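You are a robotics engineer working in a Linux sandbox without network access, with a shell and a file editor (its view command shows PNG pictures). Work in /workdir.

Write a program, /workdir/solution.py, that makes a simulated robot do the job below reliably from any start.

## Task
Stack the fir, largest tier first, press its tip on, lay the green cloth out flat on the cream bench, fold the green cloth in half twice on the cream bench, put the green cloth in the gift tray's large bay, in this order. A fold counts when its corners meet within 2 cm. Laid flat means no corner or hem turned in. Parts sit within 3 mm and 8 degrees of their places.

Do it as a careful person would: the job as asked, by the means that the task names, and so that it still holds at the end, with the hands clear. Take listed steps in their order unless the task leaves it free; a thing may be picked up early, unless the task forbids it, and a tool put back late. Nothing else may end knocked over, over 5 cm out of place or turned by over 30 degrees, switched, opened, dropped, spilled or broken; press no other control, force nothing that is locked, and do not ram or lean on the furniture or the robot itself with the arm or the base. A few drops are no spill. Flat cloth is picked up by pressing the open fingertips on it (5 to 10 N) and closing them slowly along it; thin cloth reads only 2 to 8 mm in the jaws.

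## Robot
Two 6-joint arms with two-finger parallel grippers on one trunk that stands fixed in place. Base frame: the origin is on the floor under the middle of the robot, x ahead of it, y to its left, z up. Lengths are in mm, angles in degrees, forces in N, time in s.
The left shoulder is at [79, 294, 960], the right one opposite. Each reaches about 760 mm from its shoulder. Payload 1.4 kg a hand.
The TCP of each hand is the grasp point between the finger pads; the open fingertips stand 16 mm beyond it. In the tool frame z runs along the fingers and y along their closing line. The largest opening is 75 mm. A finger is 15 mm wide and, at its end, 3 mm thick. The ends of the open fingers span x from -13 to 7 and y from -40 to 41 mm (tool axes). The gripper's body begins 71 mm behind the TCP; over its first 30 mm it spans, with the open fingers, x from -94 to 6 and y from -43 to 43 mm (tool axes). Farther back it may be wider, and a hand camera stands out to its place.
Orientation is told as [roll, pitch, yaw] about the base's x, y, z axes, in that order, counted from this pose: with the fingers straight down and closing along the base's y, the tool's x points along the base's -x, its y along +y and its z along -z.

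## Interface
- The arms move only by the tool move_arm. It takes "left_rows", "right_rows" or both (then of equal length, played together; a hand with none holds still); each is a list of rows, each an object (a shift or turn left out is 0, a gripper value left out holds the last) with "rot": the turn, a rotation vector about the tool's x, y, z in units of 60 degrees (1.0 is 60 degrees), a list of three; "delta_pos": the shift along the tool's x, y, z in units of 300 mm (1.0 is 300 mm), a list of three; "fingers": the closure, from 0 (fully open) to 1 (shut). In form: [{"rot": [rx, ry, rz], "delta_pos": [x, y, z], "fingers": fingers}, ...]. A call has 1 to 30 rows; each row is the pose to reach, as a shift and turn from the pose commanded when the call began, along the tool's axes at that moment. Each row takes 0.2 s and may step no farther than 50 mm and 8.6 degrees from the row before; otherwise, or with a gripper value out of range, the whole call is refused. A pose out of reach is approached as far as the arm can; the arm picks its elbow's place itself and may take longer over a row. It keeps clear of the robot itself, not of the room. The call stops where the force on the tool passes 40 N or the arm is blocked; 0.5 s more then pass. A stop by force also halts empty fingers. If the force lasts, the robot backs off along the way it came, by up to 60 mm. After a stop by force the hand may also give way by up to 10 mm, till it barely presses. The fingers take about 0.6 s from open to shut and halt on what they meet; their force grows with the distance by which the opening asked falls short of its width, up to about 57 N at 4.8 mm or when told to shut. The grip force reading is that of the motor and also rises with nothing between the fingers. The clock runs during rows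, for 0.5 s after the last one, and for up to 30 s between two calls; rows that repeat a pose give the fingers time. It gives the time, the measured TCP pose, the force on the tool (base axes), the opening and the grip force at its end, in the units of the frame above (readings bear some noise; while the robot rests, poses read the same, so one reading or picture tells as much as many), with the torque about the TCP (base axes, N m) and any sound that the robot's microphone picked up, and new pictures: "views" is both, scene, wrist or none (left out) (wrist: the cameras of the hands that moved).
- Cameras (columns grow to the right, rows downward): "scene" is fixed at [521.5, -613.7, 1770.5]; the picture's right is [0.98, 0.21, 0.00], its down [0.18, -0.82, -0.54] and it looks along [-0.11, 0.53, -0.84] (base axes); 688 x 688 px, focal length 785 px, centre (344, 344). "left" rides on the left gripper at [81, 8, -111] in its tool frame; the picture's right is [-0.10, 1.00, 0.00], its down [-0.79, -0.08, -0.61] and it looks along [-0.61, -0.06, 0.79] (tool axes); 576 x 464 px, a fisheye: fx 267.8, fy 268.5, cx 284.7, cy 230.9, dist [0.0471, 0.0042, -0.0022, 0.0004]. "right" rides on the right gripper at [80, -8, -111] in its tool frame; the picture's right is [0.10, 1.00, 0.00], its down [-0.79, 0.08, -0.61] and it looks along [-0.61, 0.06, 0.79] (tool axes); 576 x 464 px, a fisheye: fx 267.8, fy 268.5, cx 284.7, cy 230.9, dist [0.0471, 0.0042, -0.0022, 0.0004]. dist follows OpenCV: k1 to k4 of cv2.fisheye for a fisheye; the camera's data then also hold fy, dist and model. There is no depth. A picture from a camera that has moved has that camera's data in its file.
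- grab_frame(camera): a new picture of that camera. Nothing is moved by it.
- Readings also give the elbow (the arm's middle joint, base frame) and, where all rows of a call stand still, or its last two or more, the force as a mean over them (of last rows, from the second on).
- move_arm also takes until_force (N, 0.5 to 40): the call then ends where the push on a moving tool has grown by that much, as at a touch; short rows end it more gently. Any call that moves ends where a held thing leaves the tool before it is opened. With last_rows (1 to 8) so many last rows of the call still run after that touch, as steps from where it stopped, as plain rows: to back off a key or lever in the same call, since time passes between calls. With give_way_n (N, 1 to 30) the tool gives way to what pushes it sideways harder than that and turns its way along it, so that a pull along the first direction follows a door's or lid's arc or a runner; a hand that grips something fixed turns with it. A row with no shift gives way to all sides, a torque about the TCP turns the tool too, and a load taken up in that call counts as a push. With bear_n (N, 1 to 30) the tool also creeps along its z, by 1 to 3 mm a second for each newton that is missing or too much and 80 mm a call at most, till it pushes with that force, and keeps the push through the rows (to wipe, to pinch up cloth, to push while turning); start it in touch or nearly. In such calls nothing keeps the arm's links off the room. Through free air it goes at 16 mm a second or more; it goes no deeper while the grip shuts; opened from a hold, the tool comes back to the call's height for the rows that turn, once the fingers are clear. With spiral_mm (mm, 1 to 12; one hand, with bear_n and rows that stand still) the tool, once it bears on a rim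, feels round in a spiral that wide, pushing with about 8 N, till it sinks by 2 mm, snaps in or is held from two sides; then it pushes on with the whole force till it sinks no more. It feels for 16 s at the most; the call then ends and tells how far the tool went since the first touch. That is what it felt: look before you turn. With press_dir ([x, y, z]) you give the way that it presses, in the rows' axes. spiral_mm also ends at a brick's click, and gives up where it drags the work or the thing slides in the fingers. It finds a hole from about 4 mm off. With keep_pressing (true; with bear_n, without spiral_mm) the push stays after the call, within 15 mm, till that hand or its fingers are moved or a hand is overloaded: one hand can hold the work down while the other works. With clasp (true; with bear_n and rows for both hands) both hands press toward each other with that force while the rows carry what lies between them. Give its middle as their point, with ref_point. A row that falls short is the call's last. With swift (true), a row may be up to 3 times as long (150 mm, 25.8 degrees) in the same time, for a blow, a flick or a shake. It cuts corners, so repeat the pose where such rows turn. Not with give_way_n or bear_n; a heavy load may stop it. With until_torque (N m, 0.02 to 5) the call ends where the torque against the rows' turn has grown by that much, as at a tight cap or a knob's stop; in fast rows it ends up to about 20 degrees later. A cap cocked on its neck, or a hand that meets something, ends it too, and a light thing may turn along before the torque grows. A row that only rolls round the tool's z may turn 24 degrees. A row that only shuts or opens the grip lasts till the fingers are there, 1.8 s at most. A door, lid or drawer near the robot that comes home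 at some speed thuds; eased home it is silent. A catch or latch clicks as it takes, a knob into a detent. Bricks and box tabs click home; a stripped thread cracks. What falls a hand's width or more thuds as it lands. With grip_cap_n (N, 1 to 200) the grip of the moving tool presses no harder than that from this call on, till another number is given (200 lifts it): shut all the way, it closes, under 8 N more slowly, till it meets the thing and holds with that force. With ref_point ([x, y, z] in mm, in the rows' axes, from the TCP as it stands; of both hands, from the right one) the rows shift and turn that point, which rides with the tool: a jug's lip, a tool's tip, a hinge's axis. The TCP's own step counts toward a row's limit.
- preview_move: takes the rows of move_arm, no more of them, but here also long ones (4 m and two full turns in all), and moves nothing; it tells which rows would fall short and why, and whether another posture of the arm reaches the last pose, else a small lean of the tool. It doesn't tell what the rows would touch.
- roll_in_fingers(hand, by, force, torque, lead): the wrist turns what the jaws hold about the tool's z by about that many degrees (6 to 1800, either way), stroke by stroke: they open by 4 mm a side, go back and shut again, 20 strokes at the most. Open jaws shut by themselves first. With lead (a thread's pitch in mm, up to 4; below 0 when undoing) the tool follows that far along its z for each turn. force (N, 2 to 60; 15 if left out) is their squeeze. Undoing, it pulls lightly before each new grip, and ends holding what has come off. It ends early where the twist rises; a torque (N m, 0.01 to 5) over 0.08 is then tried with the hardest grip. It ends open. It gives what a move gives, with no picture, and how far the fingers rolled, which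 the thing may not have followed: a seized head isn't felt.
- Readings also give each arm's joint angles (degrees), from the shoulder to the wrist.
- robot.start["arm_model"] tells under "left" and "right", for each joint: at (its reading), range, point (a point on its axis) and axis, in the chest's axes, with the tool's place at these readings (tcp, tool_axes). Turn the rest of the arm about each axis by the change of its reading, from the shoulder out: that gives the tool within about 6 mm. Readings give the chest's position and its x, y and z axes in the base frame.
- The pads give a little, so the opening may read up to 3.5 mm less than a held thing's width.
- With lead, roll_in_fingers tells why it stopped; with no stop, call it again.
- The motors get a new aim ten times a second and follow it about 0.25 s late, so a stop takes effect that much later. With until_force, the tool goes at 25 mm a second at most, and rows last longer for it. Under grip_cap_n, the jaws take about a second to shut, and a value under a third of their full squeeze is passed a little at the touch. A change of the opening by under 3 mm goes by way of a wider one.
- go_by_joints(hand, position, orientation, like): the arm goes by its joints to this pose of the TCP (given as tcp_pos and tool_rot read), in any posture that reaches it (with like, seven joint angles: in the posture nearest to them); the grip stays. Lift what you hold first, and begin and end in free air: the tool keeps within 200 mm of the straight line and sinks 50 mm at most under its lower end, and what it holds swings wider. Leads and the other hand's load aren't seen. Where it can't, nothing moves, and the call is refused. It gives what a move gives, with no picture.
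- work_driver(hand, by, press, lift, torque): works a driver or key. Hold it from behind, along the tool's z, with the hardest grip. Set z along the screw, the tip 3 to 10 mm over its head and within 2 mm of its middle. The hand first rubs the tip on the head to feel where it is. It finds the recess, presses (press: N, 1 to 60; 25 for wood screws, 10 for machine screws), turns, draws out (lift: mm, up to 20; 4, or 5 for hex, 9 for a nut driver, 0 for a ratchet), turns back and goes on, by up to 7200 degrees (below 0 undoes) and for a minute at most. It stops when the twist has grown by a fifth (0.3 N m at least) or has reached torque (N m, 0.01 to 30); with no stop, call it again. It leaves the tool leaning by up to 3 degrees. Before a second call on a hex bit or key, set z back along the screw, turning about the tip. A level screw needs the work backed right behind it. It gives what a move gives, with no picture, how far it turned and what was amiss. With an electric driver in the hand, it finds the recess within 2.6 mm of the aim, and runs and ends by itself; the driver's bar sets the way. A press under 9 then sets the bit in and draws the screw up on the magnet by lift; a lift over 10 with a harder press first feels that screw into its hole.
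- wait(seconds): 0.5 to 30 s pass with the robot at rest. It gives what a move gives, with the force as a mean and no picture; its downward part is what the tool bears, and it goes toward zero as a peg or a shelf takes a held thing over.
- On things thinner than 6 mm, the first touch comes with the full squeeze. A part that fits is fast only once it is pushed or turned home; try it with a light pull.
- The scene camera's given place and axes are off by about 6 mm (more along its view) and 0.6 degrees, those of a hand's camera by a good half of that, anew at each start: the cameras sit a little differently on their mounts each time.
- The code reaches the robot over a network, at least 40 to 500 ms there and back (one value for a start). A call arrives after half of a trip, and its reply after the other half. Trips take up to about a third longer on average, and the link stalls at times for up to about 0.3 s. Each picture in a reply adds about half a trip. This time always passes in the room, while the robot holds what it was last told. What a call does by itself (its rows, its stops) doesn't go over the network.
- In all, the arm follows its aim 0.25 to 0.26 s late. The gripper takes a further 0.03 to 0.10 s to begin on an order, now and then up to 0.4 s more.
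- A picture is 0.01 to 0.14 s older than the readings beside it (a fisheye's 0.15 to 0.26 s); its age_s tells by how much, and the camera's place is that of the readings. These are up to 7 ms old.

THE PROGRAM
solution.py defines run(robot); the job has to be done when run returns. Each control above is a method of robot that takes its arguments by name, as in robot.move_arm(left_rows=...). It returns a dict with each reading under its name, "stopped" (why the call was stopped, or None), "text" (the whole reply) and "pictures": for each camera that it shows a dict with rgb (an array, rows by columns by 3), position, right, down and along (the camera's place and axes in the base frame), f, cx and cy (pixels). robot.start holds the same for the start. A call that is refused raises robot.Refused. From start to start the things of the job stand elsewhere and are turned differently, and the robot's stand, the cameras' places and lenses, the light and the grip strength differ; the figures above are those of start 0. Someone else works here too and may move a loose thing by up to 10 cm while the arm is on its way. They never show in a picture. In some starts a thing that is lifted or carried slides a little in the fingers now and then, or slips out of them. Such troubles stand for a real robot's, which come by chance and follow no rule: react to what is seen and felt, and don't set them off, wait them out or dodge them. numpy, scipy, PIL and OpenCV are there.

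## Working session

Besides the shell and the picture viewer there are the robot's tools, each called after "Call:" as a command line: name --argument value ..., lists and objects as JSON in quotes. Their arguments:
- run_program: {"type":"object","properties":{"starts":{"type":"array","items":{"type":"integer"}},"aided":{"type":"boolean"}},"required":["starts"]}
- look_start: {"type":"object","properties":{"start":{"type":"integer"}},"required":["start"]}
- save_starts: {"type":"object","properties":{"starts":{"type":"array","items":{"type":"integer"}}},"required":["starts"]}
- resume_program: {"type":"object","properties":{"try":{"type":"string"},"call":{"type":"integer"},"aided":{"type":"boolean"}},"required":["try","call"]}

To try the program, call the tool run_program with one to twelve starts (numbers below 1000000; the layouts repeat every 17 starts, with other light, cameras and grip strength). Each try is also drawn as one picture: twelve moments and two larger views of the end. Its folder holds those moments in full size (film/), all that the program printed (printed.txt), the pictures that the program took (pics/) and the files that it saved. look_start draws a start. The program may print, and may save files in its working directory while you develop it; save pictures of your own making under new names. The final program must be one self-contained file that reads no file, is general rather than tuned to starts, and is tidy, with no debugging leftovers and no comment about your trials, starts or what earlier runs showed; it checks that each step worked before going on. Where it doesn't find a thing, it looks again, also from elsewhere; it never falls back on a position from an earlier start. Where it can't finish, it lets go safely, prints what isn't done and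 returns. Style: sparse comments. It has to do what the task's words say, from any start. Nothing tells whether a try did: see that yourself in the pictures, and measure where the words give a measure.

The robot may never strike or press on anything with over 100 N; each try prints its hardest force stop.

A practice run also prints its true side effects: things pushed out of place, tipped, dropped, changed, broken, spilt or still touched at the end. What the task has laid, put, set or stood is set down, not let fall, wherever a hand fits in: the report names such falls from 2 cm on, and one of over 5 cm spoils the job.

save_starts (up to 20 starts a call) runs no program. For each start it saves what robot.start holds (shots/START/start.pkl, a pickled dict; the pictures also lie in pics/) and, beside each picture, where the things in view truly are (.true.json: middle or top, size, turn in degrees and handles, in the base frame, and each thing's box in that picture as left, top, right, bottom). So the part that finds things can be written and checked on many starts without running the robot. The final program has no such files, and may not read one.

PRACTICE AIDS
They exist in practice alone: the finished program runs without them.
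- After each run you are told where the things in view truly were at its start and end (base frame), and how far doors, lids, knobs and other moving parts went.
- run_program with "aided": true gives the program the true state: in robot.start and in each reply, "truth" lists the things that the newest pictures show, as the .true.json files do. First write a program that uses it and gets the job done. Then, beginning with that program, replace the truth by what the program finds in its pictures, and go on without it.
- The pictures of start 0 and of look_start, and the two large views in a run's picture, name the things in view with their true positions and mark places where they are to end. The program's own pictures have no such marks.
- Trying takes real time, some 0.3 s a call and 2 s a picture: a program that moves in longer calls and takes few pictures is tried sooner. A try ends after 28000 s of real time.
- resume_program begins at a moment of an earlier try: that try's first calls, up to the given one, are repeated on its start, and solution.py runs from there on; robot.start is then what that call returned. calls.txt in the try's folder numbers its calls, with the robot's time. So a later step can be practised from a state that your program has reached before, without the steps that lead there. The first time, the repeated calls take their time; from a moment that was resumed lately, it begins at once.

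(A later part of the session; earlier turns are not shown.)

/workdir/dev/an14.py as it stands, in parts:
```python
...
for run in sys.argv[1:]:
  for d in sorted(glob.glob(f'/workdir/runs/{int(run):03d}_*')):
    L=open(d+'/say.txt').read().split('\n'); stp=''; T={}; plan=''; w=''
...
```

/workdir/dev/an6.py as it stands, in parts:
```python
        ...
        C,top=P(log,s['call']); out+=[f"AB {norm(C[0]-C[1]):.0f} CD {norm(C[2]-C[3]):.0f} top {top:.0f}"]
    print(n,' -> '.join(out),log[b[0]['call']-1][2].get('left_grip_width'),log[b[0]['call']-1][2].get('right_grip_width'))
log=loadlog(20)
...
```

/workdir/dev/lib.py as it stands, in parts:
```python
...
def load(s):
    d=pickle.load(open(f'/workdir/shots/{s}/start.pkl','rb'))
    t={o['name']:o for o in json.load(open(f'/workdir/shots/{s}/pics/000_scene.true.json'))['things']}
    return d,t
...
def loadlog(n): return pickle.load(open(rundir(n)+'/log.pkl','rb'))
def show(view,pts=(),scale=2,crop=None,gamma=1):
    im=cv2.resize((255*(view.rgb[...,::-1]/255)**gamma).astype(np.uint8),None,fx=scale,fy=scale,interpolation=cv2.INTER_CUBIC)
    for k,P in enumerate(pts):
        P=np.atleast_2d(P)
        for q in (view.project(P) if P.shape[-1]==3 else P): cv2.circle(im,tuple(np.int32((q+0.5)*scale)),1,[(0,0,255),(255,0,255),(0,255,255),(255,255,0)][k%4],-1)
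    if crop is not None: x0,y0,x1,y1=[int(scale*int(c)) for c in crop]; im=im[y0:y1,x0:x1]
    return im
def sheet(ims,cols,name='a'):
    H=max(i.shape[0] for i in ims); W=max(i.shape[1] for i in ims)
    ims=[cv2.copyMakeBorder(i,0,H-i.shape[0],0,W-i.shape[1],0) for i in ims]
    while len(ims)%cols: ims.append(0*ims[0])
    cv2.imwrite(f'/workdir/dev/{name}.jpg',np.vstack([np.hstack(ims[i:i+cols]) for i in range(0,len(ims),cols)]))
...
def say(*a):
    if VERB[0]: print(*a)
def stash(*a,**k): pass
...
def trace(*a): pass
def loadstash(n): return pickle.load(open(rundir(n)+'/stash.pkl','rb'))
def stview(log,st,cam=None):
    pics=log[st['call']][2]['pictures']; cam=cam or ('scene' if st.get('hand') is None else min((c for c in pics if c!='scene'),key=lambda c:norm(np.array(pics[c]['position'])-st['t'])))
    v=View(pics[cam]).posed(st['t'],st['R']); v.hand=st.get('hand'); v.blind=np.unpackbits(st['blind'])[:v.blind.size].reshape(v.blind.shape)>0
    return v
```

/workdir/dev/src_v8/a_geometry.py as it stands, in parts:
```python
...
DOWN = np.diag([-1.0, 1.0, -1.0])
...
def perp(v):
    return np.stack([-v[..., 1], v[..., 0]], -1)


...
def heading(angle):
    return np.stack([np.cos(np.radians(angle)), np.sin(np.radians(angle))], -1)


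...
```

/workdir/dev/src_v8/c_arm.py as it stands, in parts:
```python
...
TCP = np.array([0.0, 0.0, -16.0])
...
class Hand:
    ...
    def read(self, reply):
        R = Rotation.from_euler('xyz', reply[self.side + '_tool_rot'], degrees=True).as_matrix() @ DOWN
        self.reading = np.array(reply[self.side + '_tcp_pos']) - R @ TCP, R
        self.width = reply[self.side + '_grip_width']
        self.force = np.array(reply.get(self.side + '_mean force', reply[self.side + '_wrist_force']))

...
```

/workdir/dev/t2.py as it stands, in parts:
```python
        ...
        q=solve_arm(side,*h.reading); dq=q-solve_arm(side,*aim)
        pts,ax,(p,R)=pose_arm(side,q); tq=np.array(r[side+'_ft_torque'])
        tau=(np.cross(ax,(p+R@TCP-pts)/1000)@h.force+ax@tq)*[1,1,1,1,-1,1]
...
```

View /workdir/dev/a.jpg

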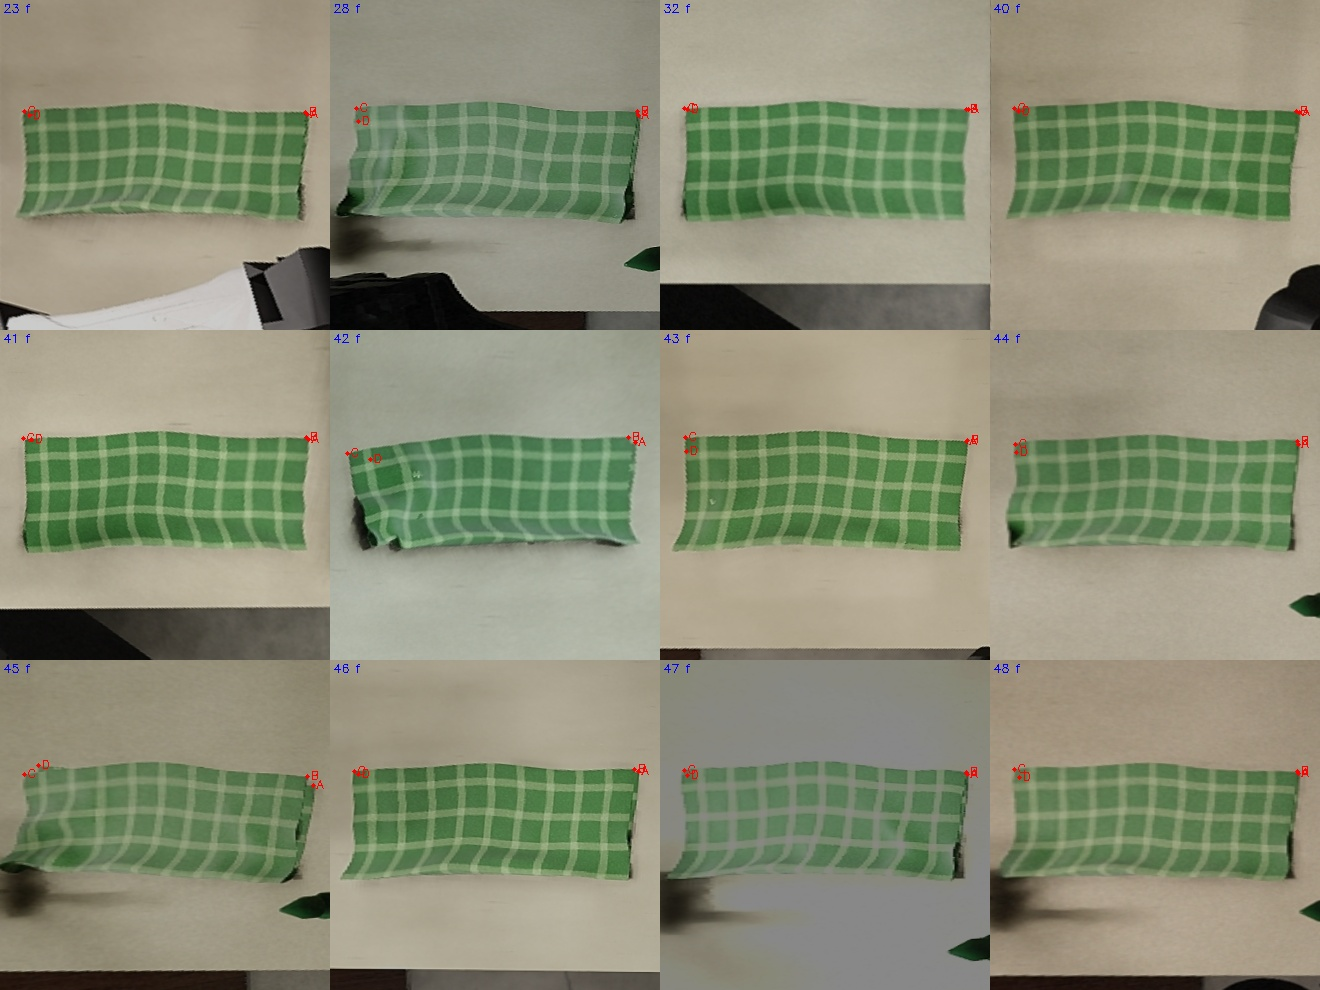

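```bash
cd /workdir/dev; cat state.py; grep -n -A22 '^plan' ../runs/034_start43/say.txt | cut -c1-200
```

```text
# state.py SRC RUN:START:CALL ... -> dev/blob.py with the program's state at these calls (replayed offline)
import sys,glob,pickle,base64,zlib,numpy as np
src=sys.argv[1]; G={'__name__':'x'}
for f in sorted(glob.glob(src+'/[a-z]_*.py')): exec(compile(open(f).read(),f,'exec'),G)
exec(open(glob.glob(src+'/xlib.py')[0] if glob.glob(src+'/xlib.py') else '/workdir/dev/xlib.py').read(),G)
for n in 'say stash step trace'.split(): G[n]=lambda *a,**k:None
G['seen']=lambda *a,**k:None
class Stop(BaseException): pass
class Fake:
    class Refused(Exception): pass
    def __init__(s,log,n): s.log,s.n,s.k,s.start,s.truth=log,n,0,log[0][2],{}
    def __getattr__(s,name):
        def call(**kw):
            if s.k>=s.n: raise Stop
            if name=='go_by_joints' and s.log[s.k+1][0]!=name: raise s.Refused
            s.k+=1; assert s.log[s.k][0]==name,(s.k,name,s.log[s.k][0])
            r=s.log[s.k][2]; return {**r,'pictures':dict(r['pictures'])}
        return call
try: B={}; exec(open('/workdir/dev/blob.py').read().split('\ndef ')[0],B); out=B['STATES']
except FileNotFoundError: out={}
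for a in sys.argv[2:]:
    r,st,n=map(int,a.split(':')); log=pickle.load(open(f'/workdir/runs/{r:03d}_start{st}/log.pkl','rb'))
    try: G['run'](Fake(log,n))
    except Stop as e:
        tb=e.__traceback__; L={}
        while tb: L[tb.tb_frame.f_code.co_name]=dict(tb.tb_frame.f_locals); tb=tb.tb_next
    cell,cloth=L['run']['cell'],L['run']['cloth']
    plain=lambda d:{k:v for k,v in d.items() if isinstance(v,(int,float,np.ndarray,np.number,tuple,str)) and k not in('hands',)}
    S=dict(name=a,cell=plain(cell.__dict__),cam=(cell.camera.t,cell.camera.R),hands=[h.__dict__ for h in cell.hands],cloth=plain(cloth.__dict__),sheet=cloth.sheet and {k:v for k,v in cloth.sheet.__dict__.items() if k!='flaps'},L={k:plain(v) for k,v in L.items() if k not in('<module>','call','drive','follow')})
    out[a]=S; print(a,list(L),{k:list(v) for k,v in S['L'].items()})
open('/workdir/dev/blob.py','w').write(f'''import pickle,base64,zlib
STATES=pickle.loads(zlib.decompress(base64.b64decode({base64.b64encode(zlib.compress(pickle.dumps(out)))!r})))
def restore(robot):
    cell = Cell(robot); cloth = Cloth(cell)
    S = min(STATES.values(), key=lambda S: sum(norm(h['reading'][0] - g.reading[0]) for h, g in zip(S['hands'], cell.hands)))
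    cell.__dict__.update(S['cell']); cell.camera = cell.camera.posed(*S['cam']); cloth.__dict__.update(S['cloth']); cell.reply = {{'pictures': {{}}}}
    for h, g in zip(S['hands'], cell.hands): g.__dict__.update(h)
    if S['sheet']: cloth.sheet = Sheet.__new__(Sheet); cloth.sheet.__dict__.update(S['sheet'])
    say('RESTORED', S['name'])
    return cell, cloth, S['L']
''')
348:plan [393.8 122.9 -0.3] [360. 122.9 0. ] [array([0. , 0. , 89.7]), array([-0. , -5. , 89.7])]
349-  . 189 l t 426.2 n 15 [395.9 287.9 783.3] e [1.2 0.9 2.3] F [-0.2 -0.4 0.9] w 49.6 
350-   glance left 32 / 32 twist [-7.7 -6. -0.5 0.4 0.6 1.8] x [-0.2 -1.1 -0.1 0. 0.1 -0.2] sd [3.7 3.3 2.7] [1.6 1.5 1.1]
351-   shows 34 1.0
352-  . 190 r t 431.1 n 18 [395.5 -37.8 783.9] e [2.5 -0.1 2.3] F [-1.4 -0.7 0.7] w 49.6 
353-   glance right 32 / 32 twist [-9.1 0.7 0.6 1.7 -2.8 0.3] x [-0.5 -0.1 0.6 -0. 0. 0.1] sd [2.9 2.8 2.6] [1.1 2. 0.8]
354-   shows 48 1.0
355-  . 191 l t 433.3 n 5 [395.3 287.1 747.9] e [0.6 -0. -0.1] F [-0. -0.1 0.7] w 49.6 
356-  . 191 r t 433.3 n 5 [393.5 -38.9 750.5] e [0.5 -1.2 2. ] F [-0. 0.3 0.4] w 49.6 
357-  . 192 l t 435.3 n 5 [392.4 290.3 740.3] e [1.5 -1.3 3.6] F [-0.9 0.8 9. ] w 49.6 
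358-  . 192 r t 435.3 n 5 [392.2 -37. 741. ] e [1.1 -1.4 4.8] F [-2.6 -1.7 7.5] w 49.6 
359-  . 193 l t 444.8 n 9 [394.1 288.1 740.1] e [3.2 -3.6 3.4] F [-0.6 0.3 7.4] w 2.0 
360-  . 193 r t 444.8 n 9 [394.4 -37.9 741.1] e [3.3 -2.3 4.7] F [0.9 0.7 8.3] w 1.7 
361-PINCH [2.0, 1.7]
362-  . 194 l t 448.9 n 16 [529.5 285.9 914.3] e [0.5 -1.2 -0.7] F [-3.8 -0.1 -1.1] w 2.0 
363-  . 194 r t 448.9 n 16 [528.4 -36.2 918.5] e [-0.6 1.6 2.9] F [-0.2 -0.3 0.5] w 1.7 
364-  . 195 l t 453.6 n 19 [360.4 287.9 748.2] e [0.4 0.8 -0.8] F [0.1 -0.1 0.6] w 2.0 
365-  . 195 r t 453.6 n 19 [360.3 -38.7 749.8] e [0.2 -1. 0.2] F [0.7 0.4 0.1] w 1.7 
366-  . 196 l t 455.2 n 3 [360. 287.9 752.9] e [0. 0.8 -1.7] F [0.1 -0.3 -1.8] w 16.0 
367-  . 196 r t 455.2 n 3 [360.9 -38.8 755. ] e [0.8 -1.1 -0.5] F [0.1 0.9 -1.2] w 15.6 
368-  . 197 l t 457.6 n 7 [329.1 285.5 790.9] e [-0.9 -1.7 -0.1] F [0.2 0.2 -1.7] w 16.0 
369-  . 197 r t 457.6 n 7 [330.4 -39.1 790. ] e [0.3 -1.4 -1.6] F [1.4 1.8 -0.2] w 15.6 
370-  . 198 l t 461.1 n 13 [360.4 300.1 985.9] e [0.4 0.1 1. ] F [1.6 0.9 0.9] w 16.0 
```

```bash
cd /workdir/dev; cat > an15.py <<'E'
# pinch attitude vs fold-1 error
from lib import *
def rd(r,s):
    R=Rotation.from_euler('xyz',r[s+'_tool_rot'],degrees=True).as_matrix()@DOWN
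    return np.array(r[s+'_tcp_pos'])-R@TCP,R
for run in sys.argv[1:]:
  for d in sorted(glob.glob(f'/workdir/runs/{int(run):03d}_*')):
    L=open(d+'/say.txt').read().split('\n'); stp=''; T={}; calls=[]
    for i,l in enumerate(L):
        if l.startswith('STEP'): stp=l[5:]
        if l.startswith('TRUE'): T[stp]=np.array(eval(l[5:l.index(']]')+2]))
        if l.startswith('PINCH') and stp=='f': calls.append(int(L[i-1].split()[1]))
    if 'f' not in T: continue
    log=pickle.load(open(d+'/log.pkl','rb')); S=pickle.load(open(d+'/stash.pkl','rb')); P=T['f']; F=T['d']
    for c in calls:
        out=''
        for s,e,mid in (('left',P[2]-P[3],(F[2]+F[3])/2),('right',P[1]-P[0],(F[0]+F[1])/2)):
            st=[st for st in S if st['tag']=='hover' and st['call']<c and s in log[st['call']][2]['pictures']][-1]
            p0,R0=rd(log[st['call']][2],s); dp=st['hand'][0]-p0; dR=st['hand'][1]@R0.T
            out+=f' | {s[0]} err {e[0]:3d} {e[1]:3d} w{log[c][2][s+"_grip_width"]}'
            for k in (c-1,c):
                r=log[k][2]; p,R=rd(r,s); p=p+dp; R=dR@R
                out+=' [x%5.1f z%4.1f roll%5.1f ty%5.2f F%4.1f]'%(p[0]-mid[0],p[2]-740,np.degrees(R[2,1]*np.sign(R[0,1])),r[s+'_ft_torque'][1],r[s+'_wrist_force'][2])
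        print(run,d[-2:],out)
E
python3 an15.py 30 32 34
```

```text
30 17  | l err   5   5 w1.9 [x -2.4 z 1.4 roll -0.7 ty-0.20 F 8.8] [x  0.4 z 1.2 roll  0.0 ty-0.02 F 8.1] | r err   3   3 w1.9 [x -4.7 z-0.2 roll -0.5 ty-0.01 F 8.1] [x -4.6 z-0.1 roll -0.3 ty 0.06 F 7.9]
30 18  | l err   5   3 w1.9 [x -0.7 z 0.2 roll -0.3 ty-0.20 F 8.7] [x  0.8 z 0.2 roll  0.0 ty 0.00 F 8.2] | r err   2   2 w1.9 [x -2.1 z 0.8 roll -0.2 ty-0.01 F 7.0] [x -2.2 z 0.8 roll -0.2 ty 0.04 F 6.9]
30 19  | l err   1   5 w1.7 [x -0.9 z-0.2 roll -0.6 ty-0.15 F 6.5] [x -0.4 z 0.0 roll -0.3 ty 0.02 F 4.3] | r err   3   4 w1.7 [x -1.3 z 0.0 roll -0.5 ty-0.21 F 7.4] [x  0.6 z-0.2 roll -0.2 ty-0.02 F 6.6]
30 20  | l err  -1   9 w2.0 [x  0.0 z 1.9 roll -0.3 ty-0.19 F 7.0] [x  3.5 z 1.8 roll  0.3 ty 0.02 F 6.9] | r err   2   2 w2.0 [x -1.8 z 0.1 roll -0.4 ty 0.07 F 7.2] [x -1.3 z 0.1 roll -0.2 ty 0.02 F 6.9]
30 21  | l err   1   6 w2.0 [x -0.5 z 0.9 roll -0.2 ty 0.15 F10.0] [x -0.5 z 1.0 roll -0.3 ty-0.05 F 6.6] | r err   2   1 w2.0 [x -2.5 z 0.3 roll -0.1 ty 0.06 F 8.2] [x -1.0 z 0.3 roll  0.1 ty 0.01 F 7.7]
30 22  | l err   3   4 w1.9 [x  1.4 z 1.4 roll -0.5 ty-0.12 F 7.3] [x  3.3 z 1.5 roll -0.1 ty 0.00 F 5.9] | r err   4   0 w1.9 [x -2.1 z 1.0 roll -0.4 ty 0.07 F 6.2] [x -2.2 z 0.7 roll -0.1 ty 0.00 F 5.8]
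30 25  | l err   5   1 w1.8 [x -2.6 z 0.5 roll -0.5 ty-0.12 F 9.5] [x -0.8 z 0.3 roll -0.3 ty 0.09 F 7.2] | r err   5   0 w1.8 [x -2.7 z 0.6 roll -0.6 ty 0.18 F 7.4] [x -1.7 z 0.3 roll -0.4 ty 0.03 F 7.4]
30 27  | l err   5   5 w1.7 [x  0.4 z 1.0 roll -0.2 ty 0.03 F 6.7] [x  1.6 z 0.9 roll  0.1 ty-0.03 F 8.2] | r err   3   2 w2.0 [x -2.5 z 0.1 roll -0.2 ty-0.02 F 7.3] [x -1.7 z 0.1 roll -0.1 ty 0.00 F 7.3]
30 30  | l err   3   6 w1.9 [x  1.8 z 0.4 roll -0.2 ty-0.16 F 9.8] [x  1.1 z 0.6 roll -0.2 ty-0.03 F 7.3] | r err   4   4 w1.9 [x -2.4 z-0.6 roll -0.3 ty 0.04 F 8.5] [x -2.3 z-0.6 roll -0.3 ty 0.09 F 7.8]
32 23  | l err  22  15 w0.0 [x -4.2 z 0.1 roll -0.4 ty-0.23 F 8.0] [x -1.3 z-0.3 roll  0.1 ty 0.00 F 6.9] | r err   6   7 w1.9 [x -4.6 z 0.9 roll -0.2 ty-0.09 F 8.4] [x -3.1 z 1.0 roll  0.2 ty 0.05 F 8.3]
32 23  | l err  22  15 w1.8 [x -4.2 z 0.0 roll -0.6 ty-0.26 F 9.6] [x -1.1 z-0.2 roll  0.4 ty 0.01 F 8.0] | r err   6   7 w1.9 [x -3.1 z 1.0 roll  0.3 ty 0.02 F 6.3] [x -3.1 z 1.0 roll  0.3 ty 0.05 F 7.3]
32 26  | l err   4   8 w2.0 [x -0.3 z 0.7 roll -0.4 ty-0.24 F10.6] [x  2.5 z 0.9 roll  0.3 ty 0.00 F 6.7] | r err   2   2 w2.0 [x  0.7 z 1.2 roll -0.1 ty-0.02 F 6.0] [x -0.2 z 1.4 roll -0.1 ty-0.04 F 6.0]
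32 29  | l err   3   7 w2.0 [x -0.2 z 0.7 roll -0.3 ty-0.14 F 8.3] [x  0.9 z 1.0 roll -0.0 ty-0.04 F 5.6] | r err   3   4 w2.0 [x -1.8 z-0.0 roll -0.5 ty-0.02 F 4.9] [x -1.0 z-0.0 roll -0.5 ty 0.00 F 4.3]
32 31  | l err   5   5 w1.7 [x -0.7 z 0.4 roll -0.4 ty-0.10 F 6.4] [x -0.3 z 0.1 roll -0.5 ty-0.03 F 5.4] | r err   0   0 w2.0 [x -2.2 z 0.8 roll -0.4 ty-0.09 F 5.3] [x -0.2 z 0.6 roll  0.1 ty-0.02 F 6.0]
32 33  | l err  14   2 w1.7 [x -0.3 z 1.7 roll -0.2 ty-0.20 F 7.7] [x  0.8 z 1.5 roll  0.1 ty-0.04 F 7.0] | r err   2   2 w2.0 [x -1.1 z 5.0 roll -0.2 ty 0.10 F 8.6] [x -1.2 z 5.0 roll  0.1 ty 0.03 F 9.0]
32 34  | l err   1   8 w1.9 [x -1.7 z 0.3 roll -0.1 ty 0.19 F 8.4] [x -0.8 z 0.2 roll -0.2 ty 0.00 F 5.8] | r err   4   4 w1.9 [x -0.9 z-0.0 roll -0.1 ty-0.08 F 7.7] [x -1.6 z-0.1 roll -0.4 ty 0.01 F 5.9]
32 35  | l err   8   7 w1.9 [x -1.1 z 1.0 roll -0.5 ty-0.26 F10.6] [x  0.5 z 0.8 roll -0.0 ty-0.01 F 7.6] | r err   6   3 w1.9 [x -4.2 z 0.9 roll -0.4 ty 0.14 F 6.7] [x -5.0 z 0.7 roll -0.6 ty 0.01 F 6.1]
32 36  | l err   6   5 w1.9 [x -5.6 z 1.2 roll -0.4 ty-0.17 F 7.3] [x -3.6 z 1.2 roll -0.1 ty-0.01 F 4.3] | r err   2   3 w1.9 [x -1.8 z 1.2 roll -0.5 ty 0.02 F 6.4] [x -1.4 z 1.1 roll -0.3 ty-0.02 F 6.3]
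32 37  | l err   3   7 w1.8 [x -0.1 z-0.5 roll -0.2 ty-0.25 F 8.2] [x  1.4 z-0.5 roll  0.1 ty 0.01 F 9.3] | r err   1   3 w2.0 [x -1.8 z 1.0 roll -0.3 ty-0.13 F 6.7] [x  0.4 z 0.9 roll  0.2 ty 0.02 F 8.0]
32 38  | l err   0   5 w1.8 [x  1.1 z 0.2 roll -0.3 ty-0.11 F 5.4] [x  1.4 z 0.1 roll -0.0 ty-0.06 F 4.5] | r err   3   5 w2.0 [x -2.8 z 1.0 roll -0.1 ty 0.08 F 6.5] [x -2.2 z 1.1 roll  0.0 ty 0.01 F 6.2]
34 23  | l err   5   7 w1.9 [x -1.1 z 0.5 roll -0.2 ty-0.21 F 9.6] [x  0.6 z 0.7 roll -0.2 ty 0.01 F 6.2] | r err   2   3 w1.9 [x -2.4 z 0.5 roll -0.5 ty-0.11 F 8.0] [x -1.6 z 0.3 roll -0.1 ty-0.03 F 8.2]
34 28  | l err  18   3 w1.8 [x -3.1 z-1.6 roll -1.1 ty-0.19 F10.1] [x  1.0 z-1.1 roll  0.0 ty 0.05 F 7.1] | r err   5   1 w2.0 [x -2.6 z 0.2 roll -0.5 ty-0.17 F 9.1] [x -1.6 z 0.0 roll -0.3 ty 0.00 F 7.8]
34 32  | l err   1   4 w1.9 [x -1.1 z-0.0 roll -0.5 ty-0.06 F12.4] [x  0.4 z-0.0 roll -0.0 ty 0.03 F12.0] | r err   2   3 w2.0 [x -3.9 z 0.0 roll -0.5 ty 0.21 F 8.8] [x -3.9 z-0.3 roll -0.6 ty 0.03 F 5.1]
34 40  | l err   4   5 w1.8 [x -0.6 z 0.5 roll -0.5 ty-0.34 F11.0] [x  1.8 z 0.6 roll  0.1 ty-0.01 F 9.4] | r err   2   4 w1.8 [x -3.5 z-0.2 roll -0.3 ty 0.00 F 8.3] [x -3.2 z 0.0 roll -0.1 ty-0.02 F 8.3]
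34 41  | l err   2  10 w1.9 [x -1.7 z 1.6 roll -0.2 ty-0.06 F 9.6] [x  1.2 z 1.6 roll  0.4 ty 0.00 F 9.1] | r err   3   3 w1.9 [x -2.2 z-0.0 roll -0.5 ty-0.06 F 6.7] [x -1.9 z 0.2 roll -0.5 ty 0.02 F 8.2]
34 42  | l err   9  30 w1.5 [x -1.9 z 0.5 roll -0.6 ty-0.20 F 8.9] [x  0.4 z 0.7 roll -0.1 ty 0.07 F 6.5] | r err   7   9 w1.9 [x -1.3 z 0.7 roll -0.5 ty 0.06 F 8.2] [x -1.9 z 0.8 roll -0.4 ty 0.02 F 8.0]
34 43  | l err  19   2 w2.0 [x -2.7 z 0.2 roll -0.3 ty-0.20 F 9.1] [x -1.0 z 0.0 roll  0.1 ty-0.04 F 9.5] | r err   1  -1 w1.7 [x -1.9 z 1.0 roll -0.2 ty-0.09 F 7.5] [x  0.2 z 1.0 roll  0.3 ty 0.01 F 8.8]
34 44  | l err  10   1 w1.8 [x  1.5 z 0.9 roll -0.3 ty-0.29 F10.8] [x  5.5 z 0.1 roll  0.4 ty-0.04 F 9.8] | r err   4   1 w1.8 [x -0.9 z-0.1 roll -0.0 ty-0.08 F 9.4] [x  0.6 z-0.4 roll -0.0 ty-0.02 F 8.3]
34 45  | l err -12  18 w0.0 [x -2.0 z-0.7 roll -0.9 ty-0.14 F10.0] [x  3.1 z-0.6 roll  0.1 ty 0.02 F 7.6] | r err  12   9 w2.0 [x -1.5 z 0.6 roll -0.2 ty 0.11 F 7.5] [x -1.1 z 0.1 roll -0.3 ty-0.01 F 5.5]
34 45  | l err -12  18 w0.0 [x -9.4 z 0.4 roll  0.6 ty 0.00 F 2.6] [x-12.3 z-1.2 roll -0.1 ty 0.10 F11.4] | r err  12   9 w1.7 [x  9.1 z 2.6 roll -0.4 ty 0.04 F 2.7] [x  7.3 z-0.7 roll -0.6 ty 0.04 F13.0]
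34 45  | l err -12  18 w1.7 [x-25.6 z-1.3 roll -0.6 ty-0.19 F11.7] [x-22.6 z-1.3 roll -0.1 ty 0.01 F11.7] | r err  12   9 w2.0 [x 12.7 z-0.2 roll -0.5 ty-0.13 F10.5] [x 14.8 z-0.5 roll  0.2 ty 0.05 F11.2]
34 46  | l err   4   6 w1.9 [x -1.1 z 0.3 roll -0.3 ty-0.01 F 8.4] [x -0.3 z 0.2 roll -0.3 ty 0.00 F 6.6] | r err   3   5 w1.9 [x -3.7 z 0.3 roll -0.7 ty-0.13 F 8.7] [x -2.6 z 0.2 roll -0.2 ty 0.05 F 8.4]
34 47  | l err   6   6 w2.0 [x -0.4 z 0.1 roll -0.3 ty-0.28 F10.0] [x  2.6 z 0.1 roll  0.1 ty-0.06 F10.0] | r err   3   2 w2.0 [x -3.1 z 0.5 roll -0.5 ty-0.14 F 6.8] [x -2.6 z 0.4 roll -0.2 ty 0.04 F 8.0]
34 48  | l err  12   7 w2.0 [x -1.4 z 0.8 roll -0.6 ty-0.17 F 8.0] [x -0.1 z 1.1 roll -0.4 ty 0.02 F 3.6] | r err   3   2 w2.0 [x -3.4 z 0.2 roll -0.3 ty-0.03 F 7.9] [x -2.7 z 0.1 roll -0.1 ty 0.00 F 8.7]
```

```bash
cd /workdir/dev; cat an13.py; python3 stage.py 34 220 6 gp
```

```text
from lib import *
ims=[]
for n in sys.argv[1:]:
    log=loadlog(n); S=loadstash(n); k=[i for i,s in enumerate(S) if s['step']=='p' and s['tag']=='in'][0]
    c=[s for s in S[:k] if s['tag']=='close'][-3]; v=stview(log,c); q=v.project(at(c['centre'],749.)); ims.append(cv2.resize(show(v,[at(sides(c['polys'][0],8,0)[0],749.)],1,(max(q[0]-140,0),max(q[1]-140,0),q[0]+140,q[1]+140),.8),(260,260)))
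    for s in S[k-1:k+1]: ims.append(cv2.resize(show(stview(log,s),scale=1,crop=(130,70,440,380),gamma=.7),(260,260)))
    cv2.putText(ims[-3],n,(3,12),0,.4,(255,0,0),1)
sheet(ims,6)
```

View /workdir/dev/a.jpg

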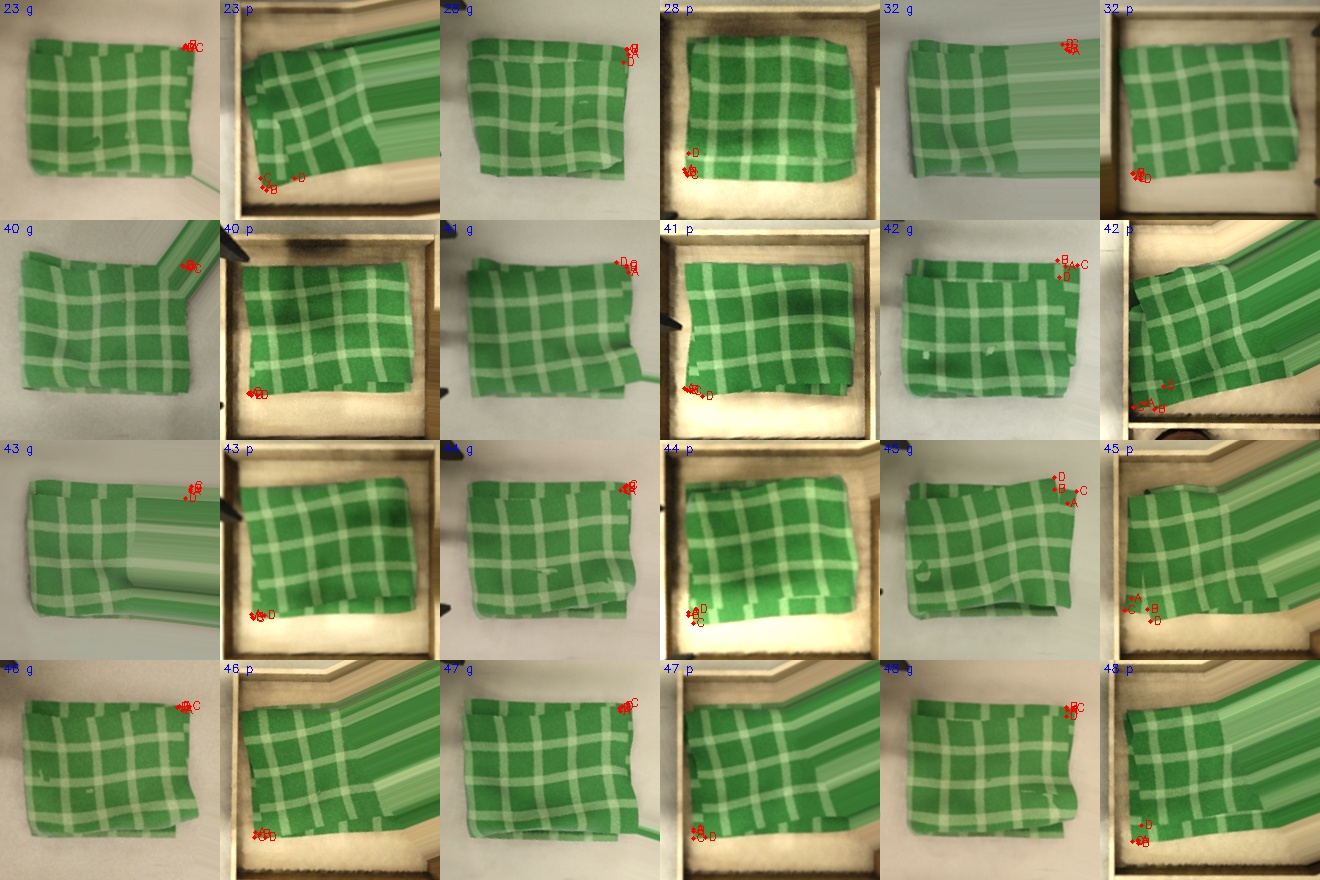

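```bash
cd /workdir/dev; cat > an13.py <<'E'
from lib import *
ims=[]
for n in sys.argv[1:]:
    log=loadlog(n); S=loadstash(n)
    for k in [i for i,s in enumerate(S) if s['step']=='p' and s['tag']=='in']:
        for s in S[k-1:k+1]: ims.append(cv2.resize(show(stview(log,s),scale=1,crop=(150,110,420,380),gamma=.7),(300,300)))
        cv2.putText(ims[-1],n+' w%.1f'%log[S[k]['call']][2]['right_grip_width'],(3,12),0,.4,(255,0,0),1)
sheet(ims,4)
E
python3 an13.py 34:23 34:42 34:40 34:43 34:47; for s in 23 42 40; do grep -B9 '^PINCH' ../runs/034_start$s/say.txt | tail -10 | grep -v glance | cut -c1-120; grep '^nose' ../runs/034_start$s/say.txt | tail -1; done
```

```text
NOTE bay442
nose [391. -146.6 77.1] 247.5677578859406 38.10302695944227
  . 261 r t 586.5 n 27 [389.3 -155.7 803.5] e [0.5 0.7 1.4] F [-0.1 0. 1. ] w 45.0 
   shows 36 1.0
  . 262 r t 588.3 n 5 [388.8 -156.3 770. ] e [-0.1 0.1 0.9] F [-1.2 0.1 1.4] w 45.0 
  . 263 r t 589.9 n 5 [388.9 -157.1 761. ] e [0.4 1.3 2.4] F [-1. -0.6 2.8] w 44.9 
  . 264 r t 592.9 n 12 [397.9 -116.8 765.1] e [0.2 0.7 1.5] F [-0.8 -0.3 1.8] w 45.0 
  . 265 r t 595.9 n 12 [396.3 -127.3 748.9] e [1.4 1.8 3.8] F [-0.7 0.2 1.6] w 1.6 
PINCH [1.6]
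nose [391. -146.6 77.1] 247.5677578859406 38.10302695944227
nose [387.1 65.1 88. ] 353.88738371564574 36.60077700630203
  . 236 l t 598.6 n 10 [255.6 390.7 986.5] e [0.7 -0.2 1.5] F [0.4 -0.3 -0.3] w 74.5 
  . 237 r t 602.7 n 15 [385.3 54.2 804. ] e [-1.4 -0.8 1.9] F [-0. 0. 1.1] w 44.8 
   shows 34 1.0
  . 238 r t 605.1 n 5 [385.1 54.4 769.8] e [-1.6 -0.6 0.8] F [-0.9 -0.5 1.5] w 44.8 
  . 239 r t 607.1 n 5 [385.3 54.8 761.6] e [-1.9 1.5 4.1] F [-1.5 -2.4 5. ] w 44.8 
  . 240 r t 610.7 n 13 [388.2 94.1 764.5] e [0.1 -1. 0.9] F [-0.6 -0.8 1.3] w 44.8 
  . 241 r t 614.1 n 12 [388.7 86.1 752.3] e [0.8 2.8 7.4] F [-0.5 0.2 3.1] w 1.5 
PINCH [1.5]
nose [387.1 65.1 88. ] 353.88738371564574 36.60077700630203
NOTE bay439
nose [399.1 -147.2 87. ] 252.86721929874227 32.03813853926712
  . 243 r t 564.5 n 23 [397.9 -157.1 802.9] e [-0.6 0.2 0.8] F [-0.2 0.1 1.1] w 44.9 
   shows 42 1.0
  . 244 r t 566.5 n 5 [397.8 -157.2 768.4] e [-0.8 0. -0.6] F [-0.6 0.6 1. ] w 44.9 
  . 245 r t 568.3 n 5 [397.2 -157.5 761.9] e [-1.8 1.8 3.6] F [-2.1 -1.1 4.5] w 44.6 
  . 246 r t 571.7 n 13 [399.5 -118.6 763.9] e [-1.2 -1.2 0.4] F [1. -0.5 -0.2] w 44.9 
  . 247 r t 575.0 n 12 [400.1 -129.1 746.3] e [0.1 0.1 1.2] F [-0.9 0.5 1.4] w 3.5 
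PINCH [3.5]
nose [399.1 -147.2 87. ] 252.86721929874227 32.03813853926712Traceback (most recent call last):
  File "/workdir/dev/an13.py", line 7, in <module>
    cv2.putText(ims[-1],n+' w%.1f'%log[S[k]['call']][2]['right_grip_width'],(3,12),0,.4,(255,0,0),1)
                                   ~~~~~~~~~~~~~~~~~~~~^^^^^^^^^^^^^^^^^^^^
KeyError: 'right_grip_width'
```

View /workdir/dev/a.jpg

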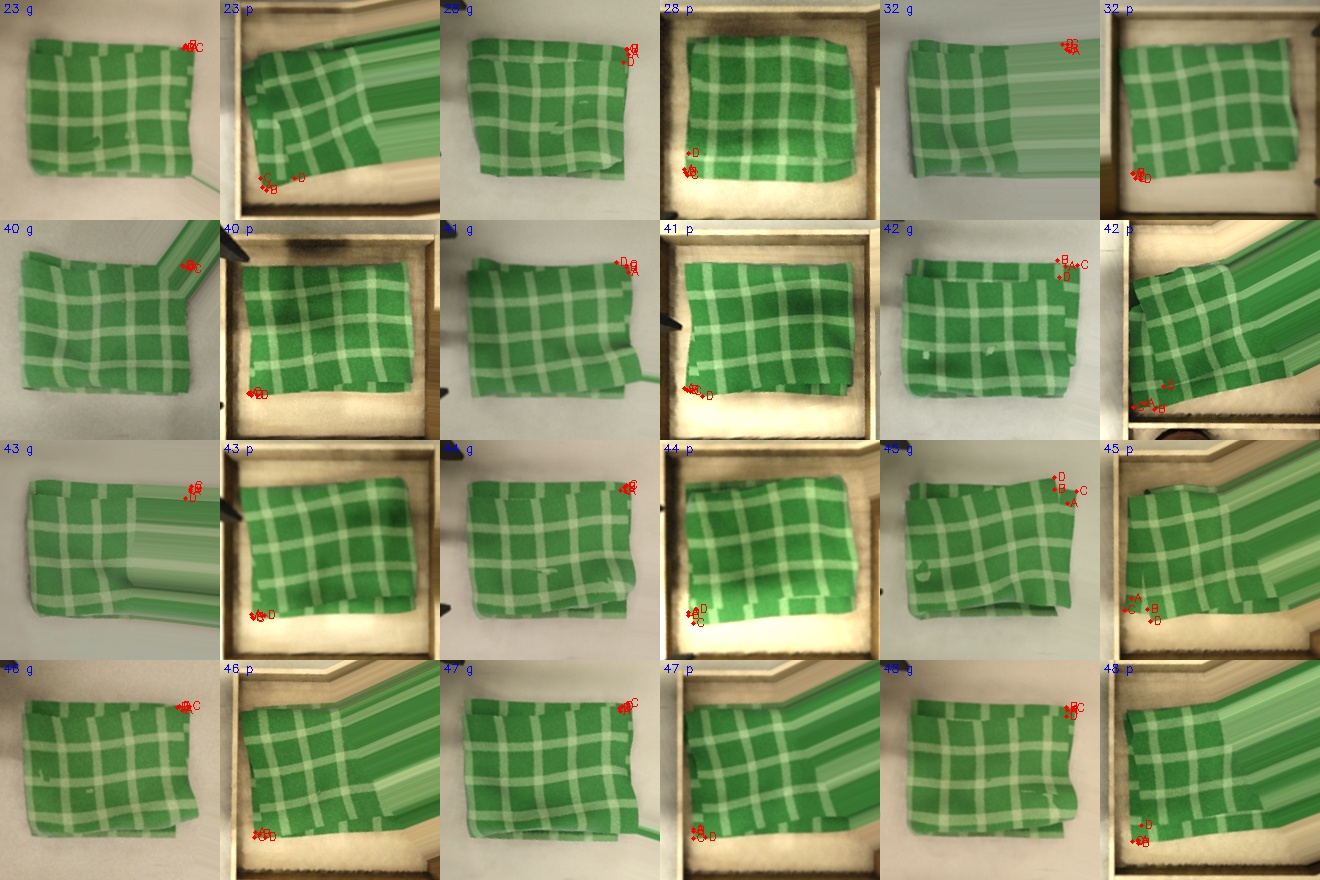

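```bash
cd /workdir/dev; sed -i "s/log\[S\[k\]\['call'\]\]\[2\]/log[S[k]['call']-1][2]/" an13.py; python3 an13.py 34:23 34:42 34:40 34:43 34:47 && echo ok
```

```text
ok
```

View /workdir/dev/a.jpg

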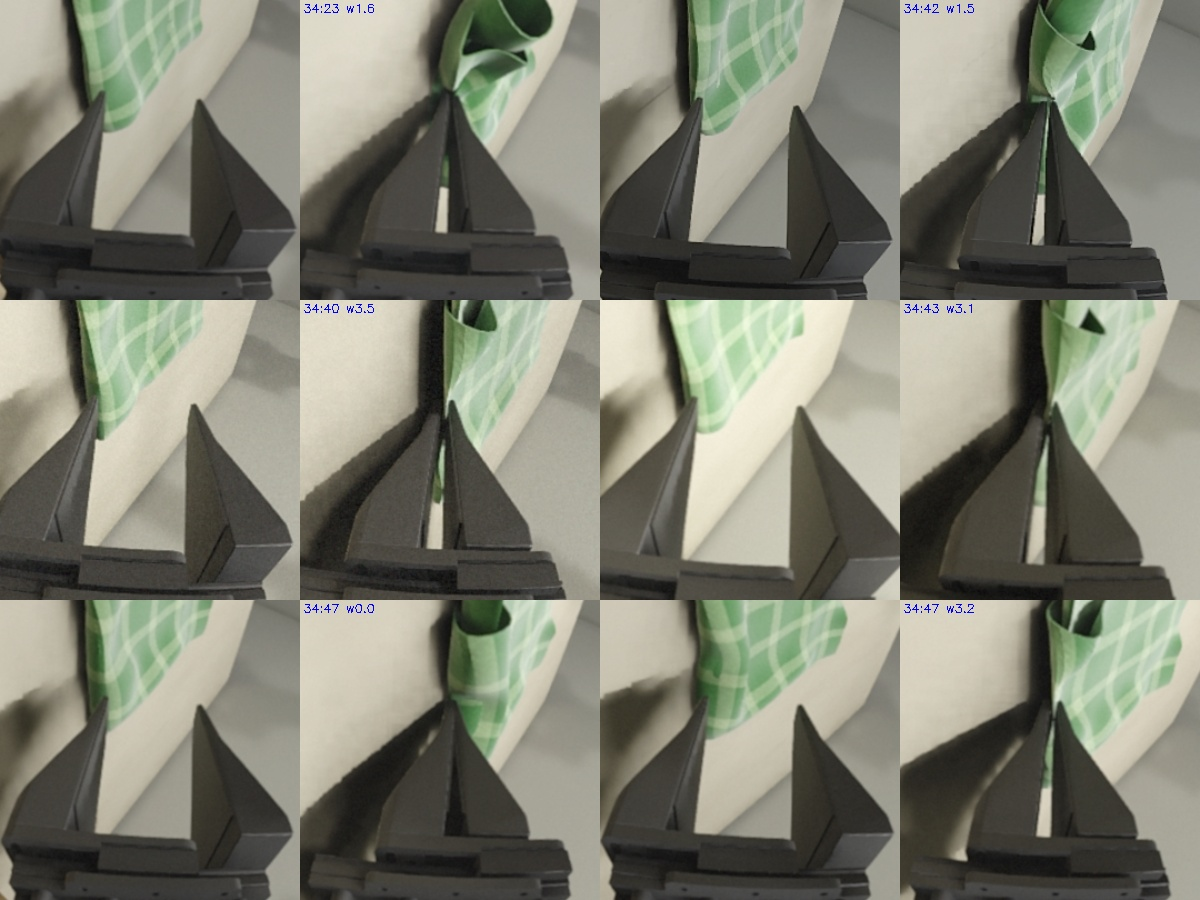

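```bash
cd /workdir/dev; cat > an16.py <<'E'
# crease grip: tip height, width, and corner offsets (packet frame: u toward crease 2, v toward crease 1) before/after
from lib import *
import re
def rel(T,frame):
    P=T[:,:2]; c=frame[:2]; u=heading(frame[2]); v=perp(u); m=P[:2].mean(0)
    u=u*np.sign((c-m)@u); v=v*np.sign((c-m)@v)
    return ' '.join('%3.0f,%3.0f'%((q-P[1])@u,(q-P[1])@v) for q in P[[0,2,3]])+' <%2.0f>'%cdist(P,P).max()
for run in sys.argv[1:]:
  for d in sorted(glob.glob(f'/workdir/runs/{int(run):03d}_*')):
    L=open(d+'/say.txt').read().split('\n'); stp=''; out=''; last=None; g=None
    for i,l in enumerate(L):
        if l.startswith('STEP'):
            stp=l[5:]
            if stp=='p': out=rel(*last)+' |'
        if l.startswith('SHEET'): fr=np.array(l[7:l.index(']')].split(),float)
        if l.startswith('TRUE'): last=np.array(eval(l[5:l.index(']]')+2])),fr
        if l.startswith('NOTE') and '=' in l and stp=='p': out+=' '+l[5:]
        if l.startswith('PINCH') and stp=='p':
            j=max(k for k in range(i) if 'shows' in L[k]); tr=[x for x in L[j:i] if x.startswith(' ') and ' r t ' in x]
            z=[float(re.findall(r'\[([^\]]*)\]',x)[0].split()[2]) for x in tr]; F=[float(re.findall(r'\[([^\]]*)\]',x)[2].split()[2]) for x in tr]
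            if g is None: out+=rel(*last)+' |'
            g=1; out+=' dz%4.1f F%2.0f w%s%s'%(z[-2]-z[-3],F[-2],l[7:-1],'STOP'*any('stopped' in x for x in tr))
    if g: print(run,d.split('start')[1],out,'|',rel(*last))
E
python3 an16.py 30 32 34
```

```text
30 17  -4,  4 -12,  3  -4,  1 <12> | -5,  4 -12,  0  -4, -1 <12> | dz 0.4 F 2 w2.4 |  -4,  2  -3, -1   4, -3 < 9>
30 18  -2,  2  -9, -1  -6, -0 < 9> | -2,  2  -9, -3  -4, -3 < 9> | dz 0.4 F 2 w3.2 |  -2,  2  -1, -1   3, -1 < 6>
30 19  -4,  4 -20,  4 -12, -2 <20> | -4,  4 -18,  0 -10, -6 <18> | dz 0.8 F 1 w1.7 |  -3,  2  -7,  5  11,  0 <18>
30 20  -4,  3 -15,  2   0, -5 <17> | -4,  3 -14, -1   2, -8 <17> | dz 1.0 F 1 w3.1 |  -3,  2  -6, -4  11,-12 <20>
30 21  -2,  3 -10,  3  -2,  6 <11> | -3,  3  -9,  1  -0,  2 < 9> | dz 0.8 F 3 w2.2 |  -2,  3  -1,  0   6, -2 < 9>
30 22  -1,  3   0,  0   7, -1 < 9> | -1,  3   2, -2  10, -3 <13> | dz 0.8 F-0 w3.8STOP |   0,  3   3, -0  10, -2 <11>
30 25  -1,  4  -6,  3  -2,  2 < 7> | -1,  4  -5,  1  -2,  1 < 5> | dz 0.8 F 2 w2.3 |  -1,  3  -0,  2   5,  2 < 6>
30 27  -3,  5 -22,  5 -11,  3 <23> | -3,  4 -21, -2  -9, -2 <21> | dz 1.1 F 2 w1.7 |  -4,  3  -6,  2  15, -0 <21>
30 30  -5,  4 -26,  3 -19,  2 <26> | -4,  5 -25,  2 -17, -1 <25> | dz 1.2 F 1 w1.5 dz 0.9 F 3 w1.5 dz 1.4 F 0 w1.7STOP |  -6,  4 -21,  4  18, -6 <40>
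32 23  -9,  6 -17, -3  -2, 12 <21> | sci=1 -9,  7 -15, -4  -0, 12 <22> | dz-12.4 F 2 w2.2 | -11,  6  -9, -8   6,  5 <20>
32 26  -4,  2  -7,  3   1,  5 < 8> | sci=1 -4,  3  -6,  2   3,  3 < 9> | dz-12.2 F 2 w2.3 |  -3,  2  -1,  0   5,  3 < 8>
32 29  -4,  3  -3, -3   7, -4 <13> | sci=0 -4,  3  -2, -5   9, -4 <15> | dz 0.9 F 2 w3.2 |  -3,  2   0, -6  11, -7 <17>
32 31  -2,  1  -1,  3   7,  2 < 9> | sci=0 -2,  1   1,  2   9,  1 <11> | dz 2.0 F 0 w3.4 |  -1, -0   2,  2  10,  1 <11>
32 33  -2,  2  -6, -4   1,  5 <11> | sci=0 -3,  3  -6, -6  -2, 10 <16> | dz 0.3 F 3 w2.3 |  -2,  2  -0, -5   3, 11 <16>
32 34  -5,  6  -6,  4   2,  2 < 8> | sci=0 -6,  5  -5,  3   4, -2 <12> | dz 0.5 F 2 w3.6 |  -3,  4   1,  6   8,  2 <11>
32 35  -3,  6  -2,  5   6, 10 <12> | sci=0 -2,  5  -1,  2   8,  8 <11> | dz 0.7 F 2 w2.6 |  -2,  5   1,  2   8,  9 <12>
32 36  -3,  2  -1, -2   6, -1 < 9> | sci=1 -3,  3   0, -2   8, -1 <12> | dz-12.3 F 2 w2.7 |  -1,  1   1, -2   8, -2 < 9>
32 37  -4,  1  -5, -0  10, -4 <16> | sci=0 -5,  3  -4, -1  11, -6 <18> | dz 2.3 F 0 w3.4 |  -3,  1  -1, -2  11, -6 <16>
32 38  -6,  3 -12,  5  -3,  2 <13> | sci=1 -6,  3 -10,  5  -1, -1 <11> | dz-11.8 F 2 w0.0 sci=1 dz-10.9 F 4 w0.0 sci=1 dz-9.7 F 3 w0.0 sci=1 dz-10.8 F 3 w0.0 sci=1 dz-10.1 F 4 w0.0 sci=1 dz-10.3 F 3 w0.0 sci=1 dz-10.3 F 3 w0.0 sci=1 dz-10.4 F 4 w0.0 |  -6,  3  -8,  2   1, -3 <10>
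34 23  -3,  3  -8,  3   2,  4 <10> | -5,  3  -7,  1   3,  4 <11> | dz 4.1 F 2 w1.6 |  -3,  4  -4, 14  35,  7 <40>
34 28  -2,  5   1, -1   3, 15 <16> | -2,  4   3, -6   6, 11 <17> | dz 1.8 F 0 w2.6 |  -1,  4   2, -3   4, 21 <24>
34 32  -4,  2  -1, -6   4, -6 <11> | -4,  2   0, -7   5, -8 <13> | dz 3.1 F 2 w2.0 |  -1,  0   3, -6   8, -7 <11>
34 40  -5,  2  -9,  4  -1,  1 <10> | -5,  1  -7,  1   0, -2 < 8> | dz 2.0 F-0 w3.5 |  -4,  2  -1,  3   7, -0 <11>
34 41  -3,  4  -1, -3  11, -6 <17> | -4,  5  -2, -3  12, -8 <21> | dz 4.8 F 1 w2.9 |  -3,  3   4, -1  17, -6 <22>
34 42  -9,  7 -22,  4  -2, 19 <24> | -9,  8 -22,  4  -2, 16 <24> | dz 2.9 F 1 w1.5 | -10, 10 -23,  8  17, 24 <42>
34 43  -0,  2  -2, -3   5, 10 <15> | -0,  3  -2, -4   8,  4 <12> | dz 3.7 F 1 w3.1 |  -2,  3   1, -1  13,  1 <15>
34 44  -2,  4  -3, -3   4,  3 < 9> | -1,  4   0,-10   4,  4 <15> | dz 3.7 F 1 w3.0 |  -1,  4   4, -9   9,  6 <16>
34 45 -15, 16 -26,  2  -0,-14 <34> |-16, 16 -25,  1   3,-15 <36> | dz 3.2 F 1 w2.6 | -18, 14 -27,  0   3,-14 <35>
34 46  -6,  4 -14, -1  -3, -1 <14> | -6,  4 -13, -2  -2, -3 <13> | dz 2.4 F 1 w2.6 |  -4,  3  -5, -3   7, -3 <13>
34 47  -1,  3  -9, -6  -3, -3 <12> | -1,  2  -8, -9  -2, -6 <13> | dz 2.7 F 1 w0.0 dz 2.7 F 1 w3.2 |   0,  2  -0, -8  13, -8 <16>
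34 48  -2,  3  -9,  1  -1, 10 <12> | -2,  4  -9,  1  -5, 16 <17> | dz 3.1 F 1 w0.0 dz 3.2 F 1 w2.3 |   0,  3  -7,  3   6, 19 <21>
```

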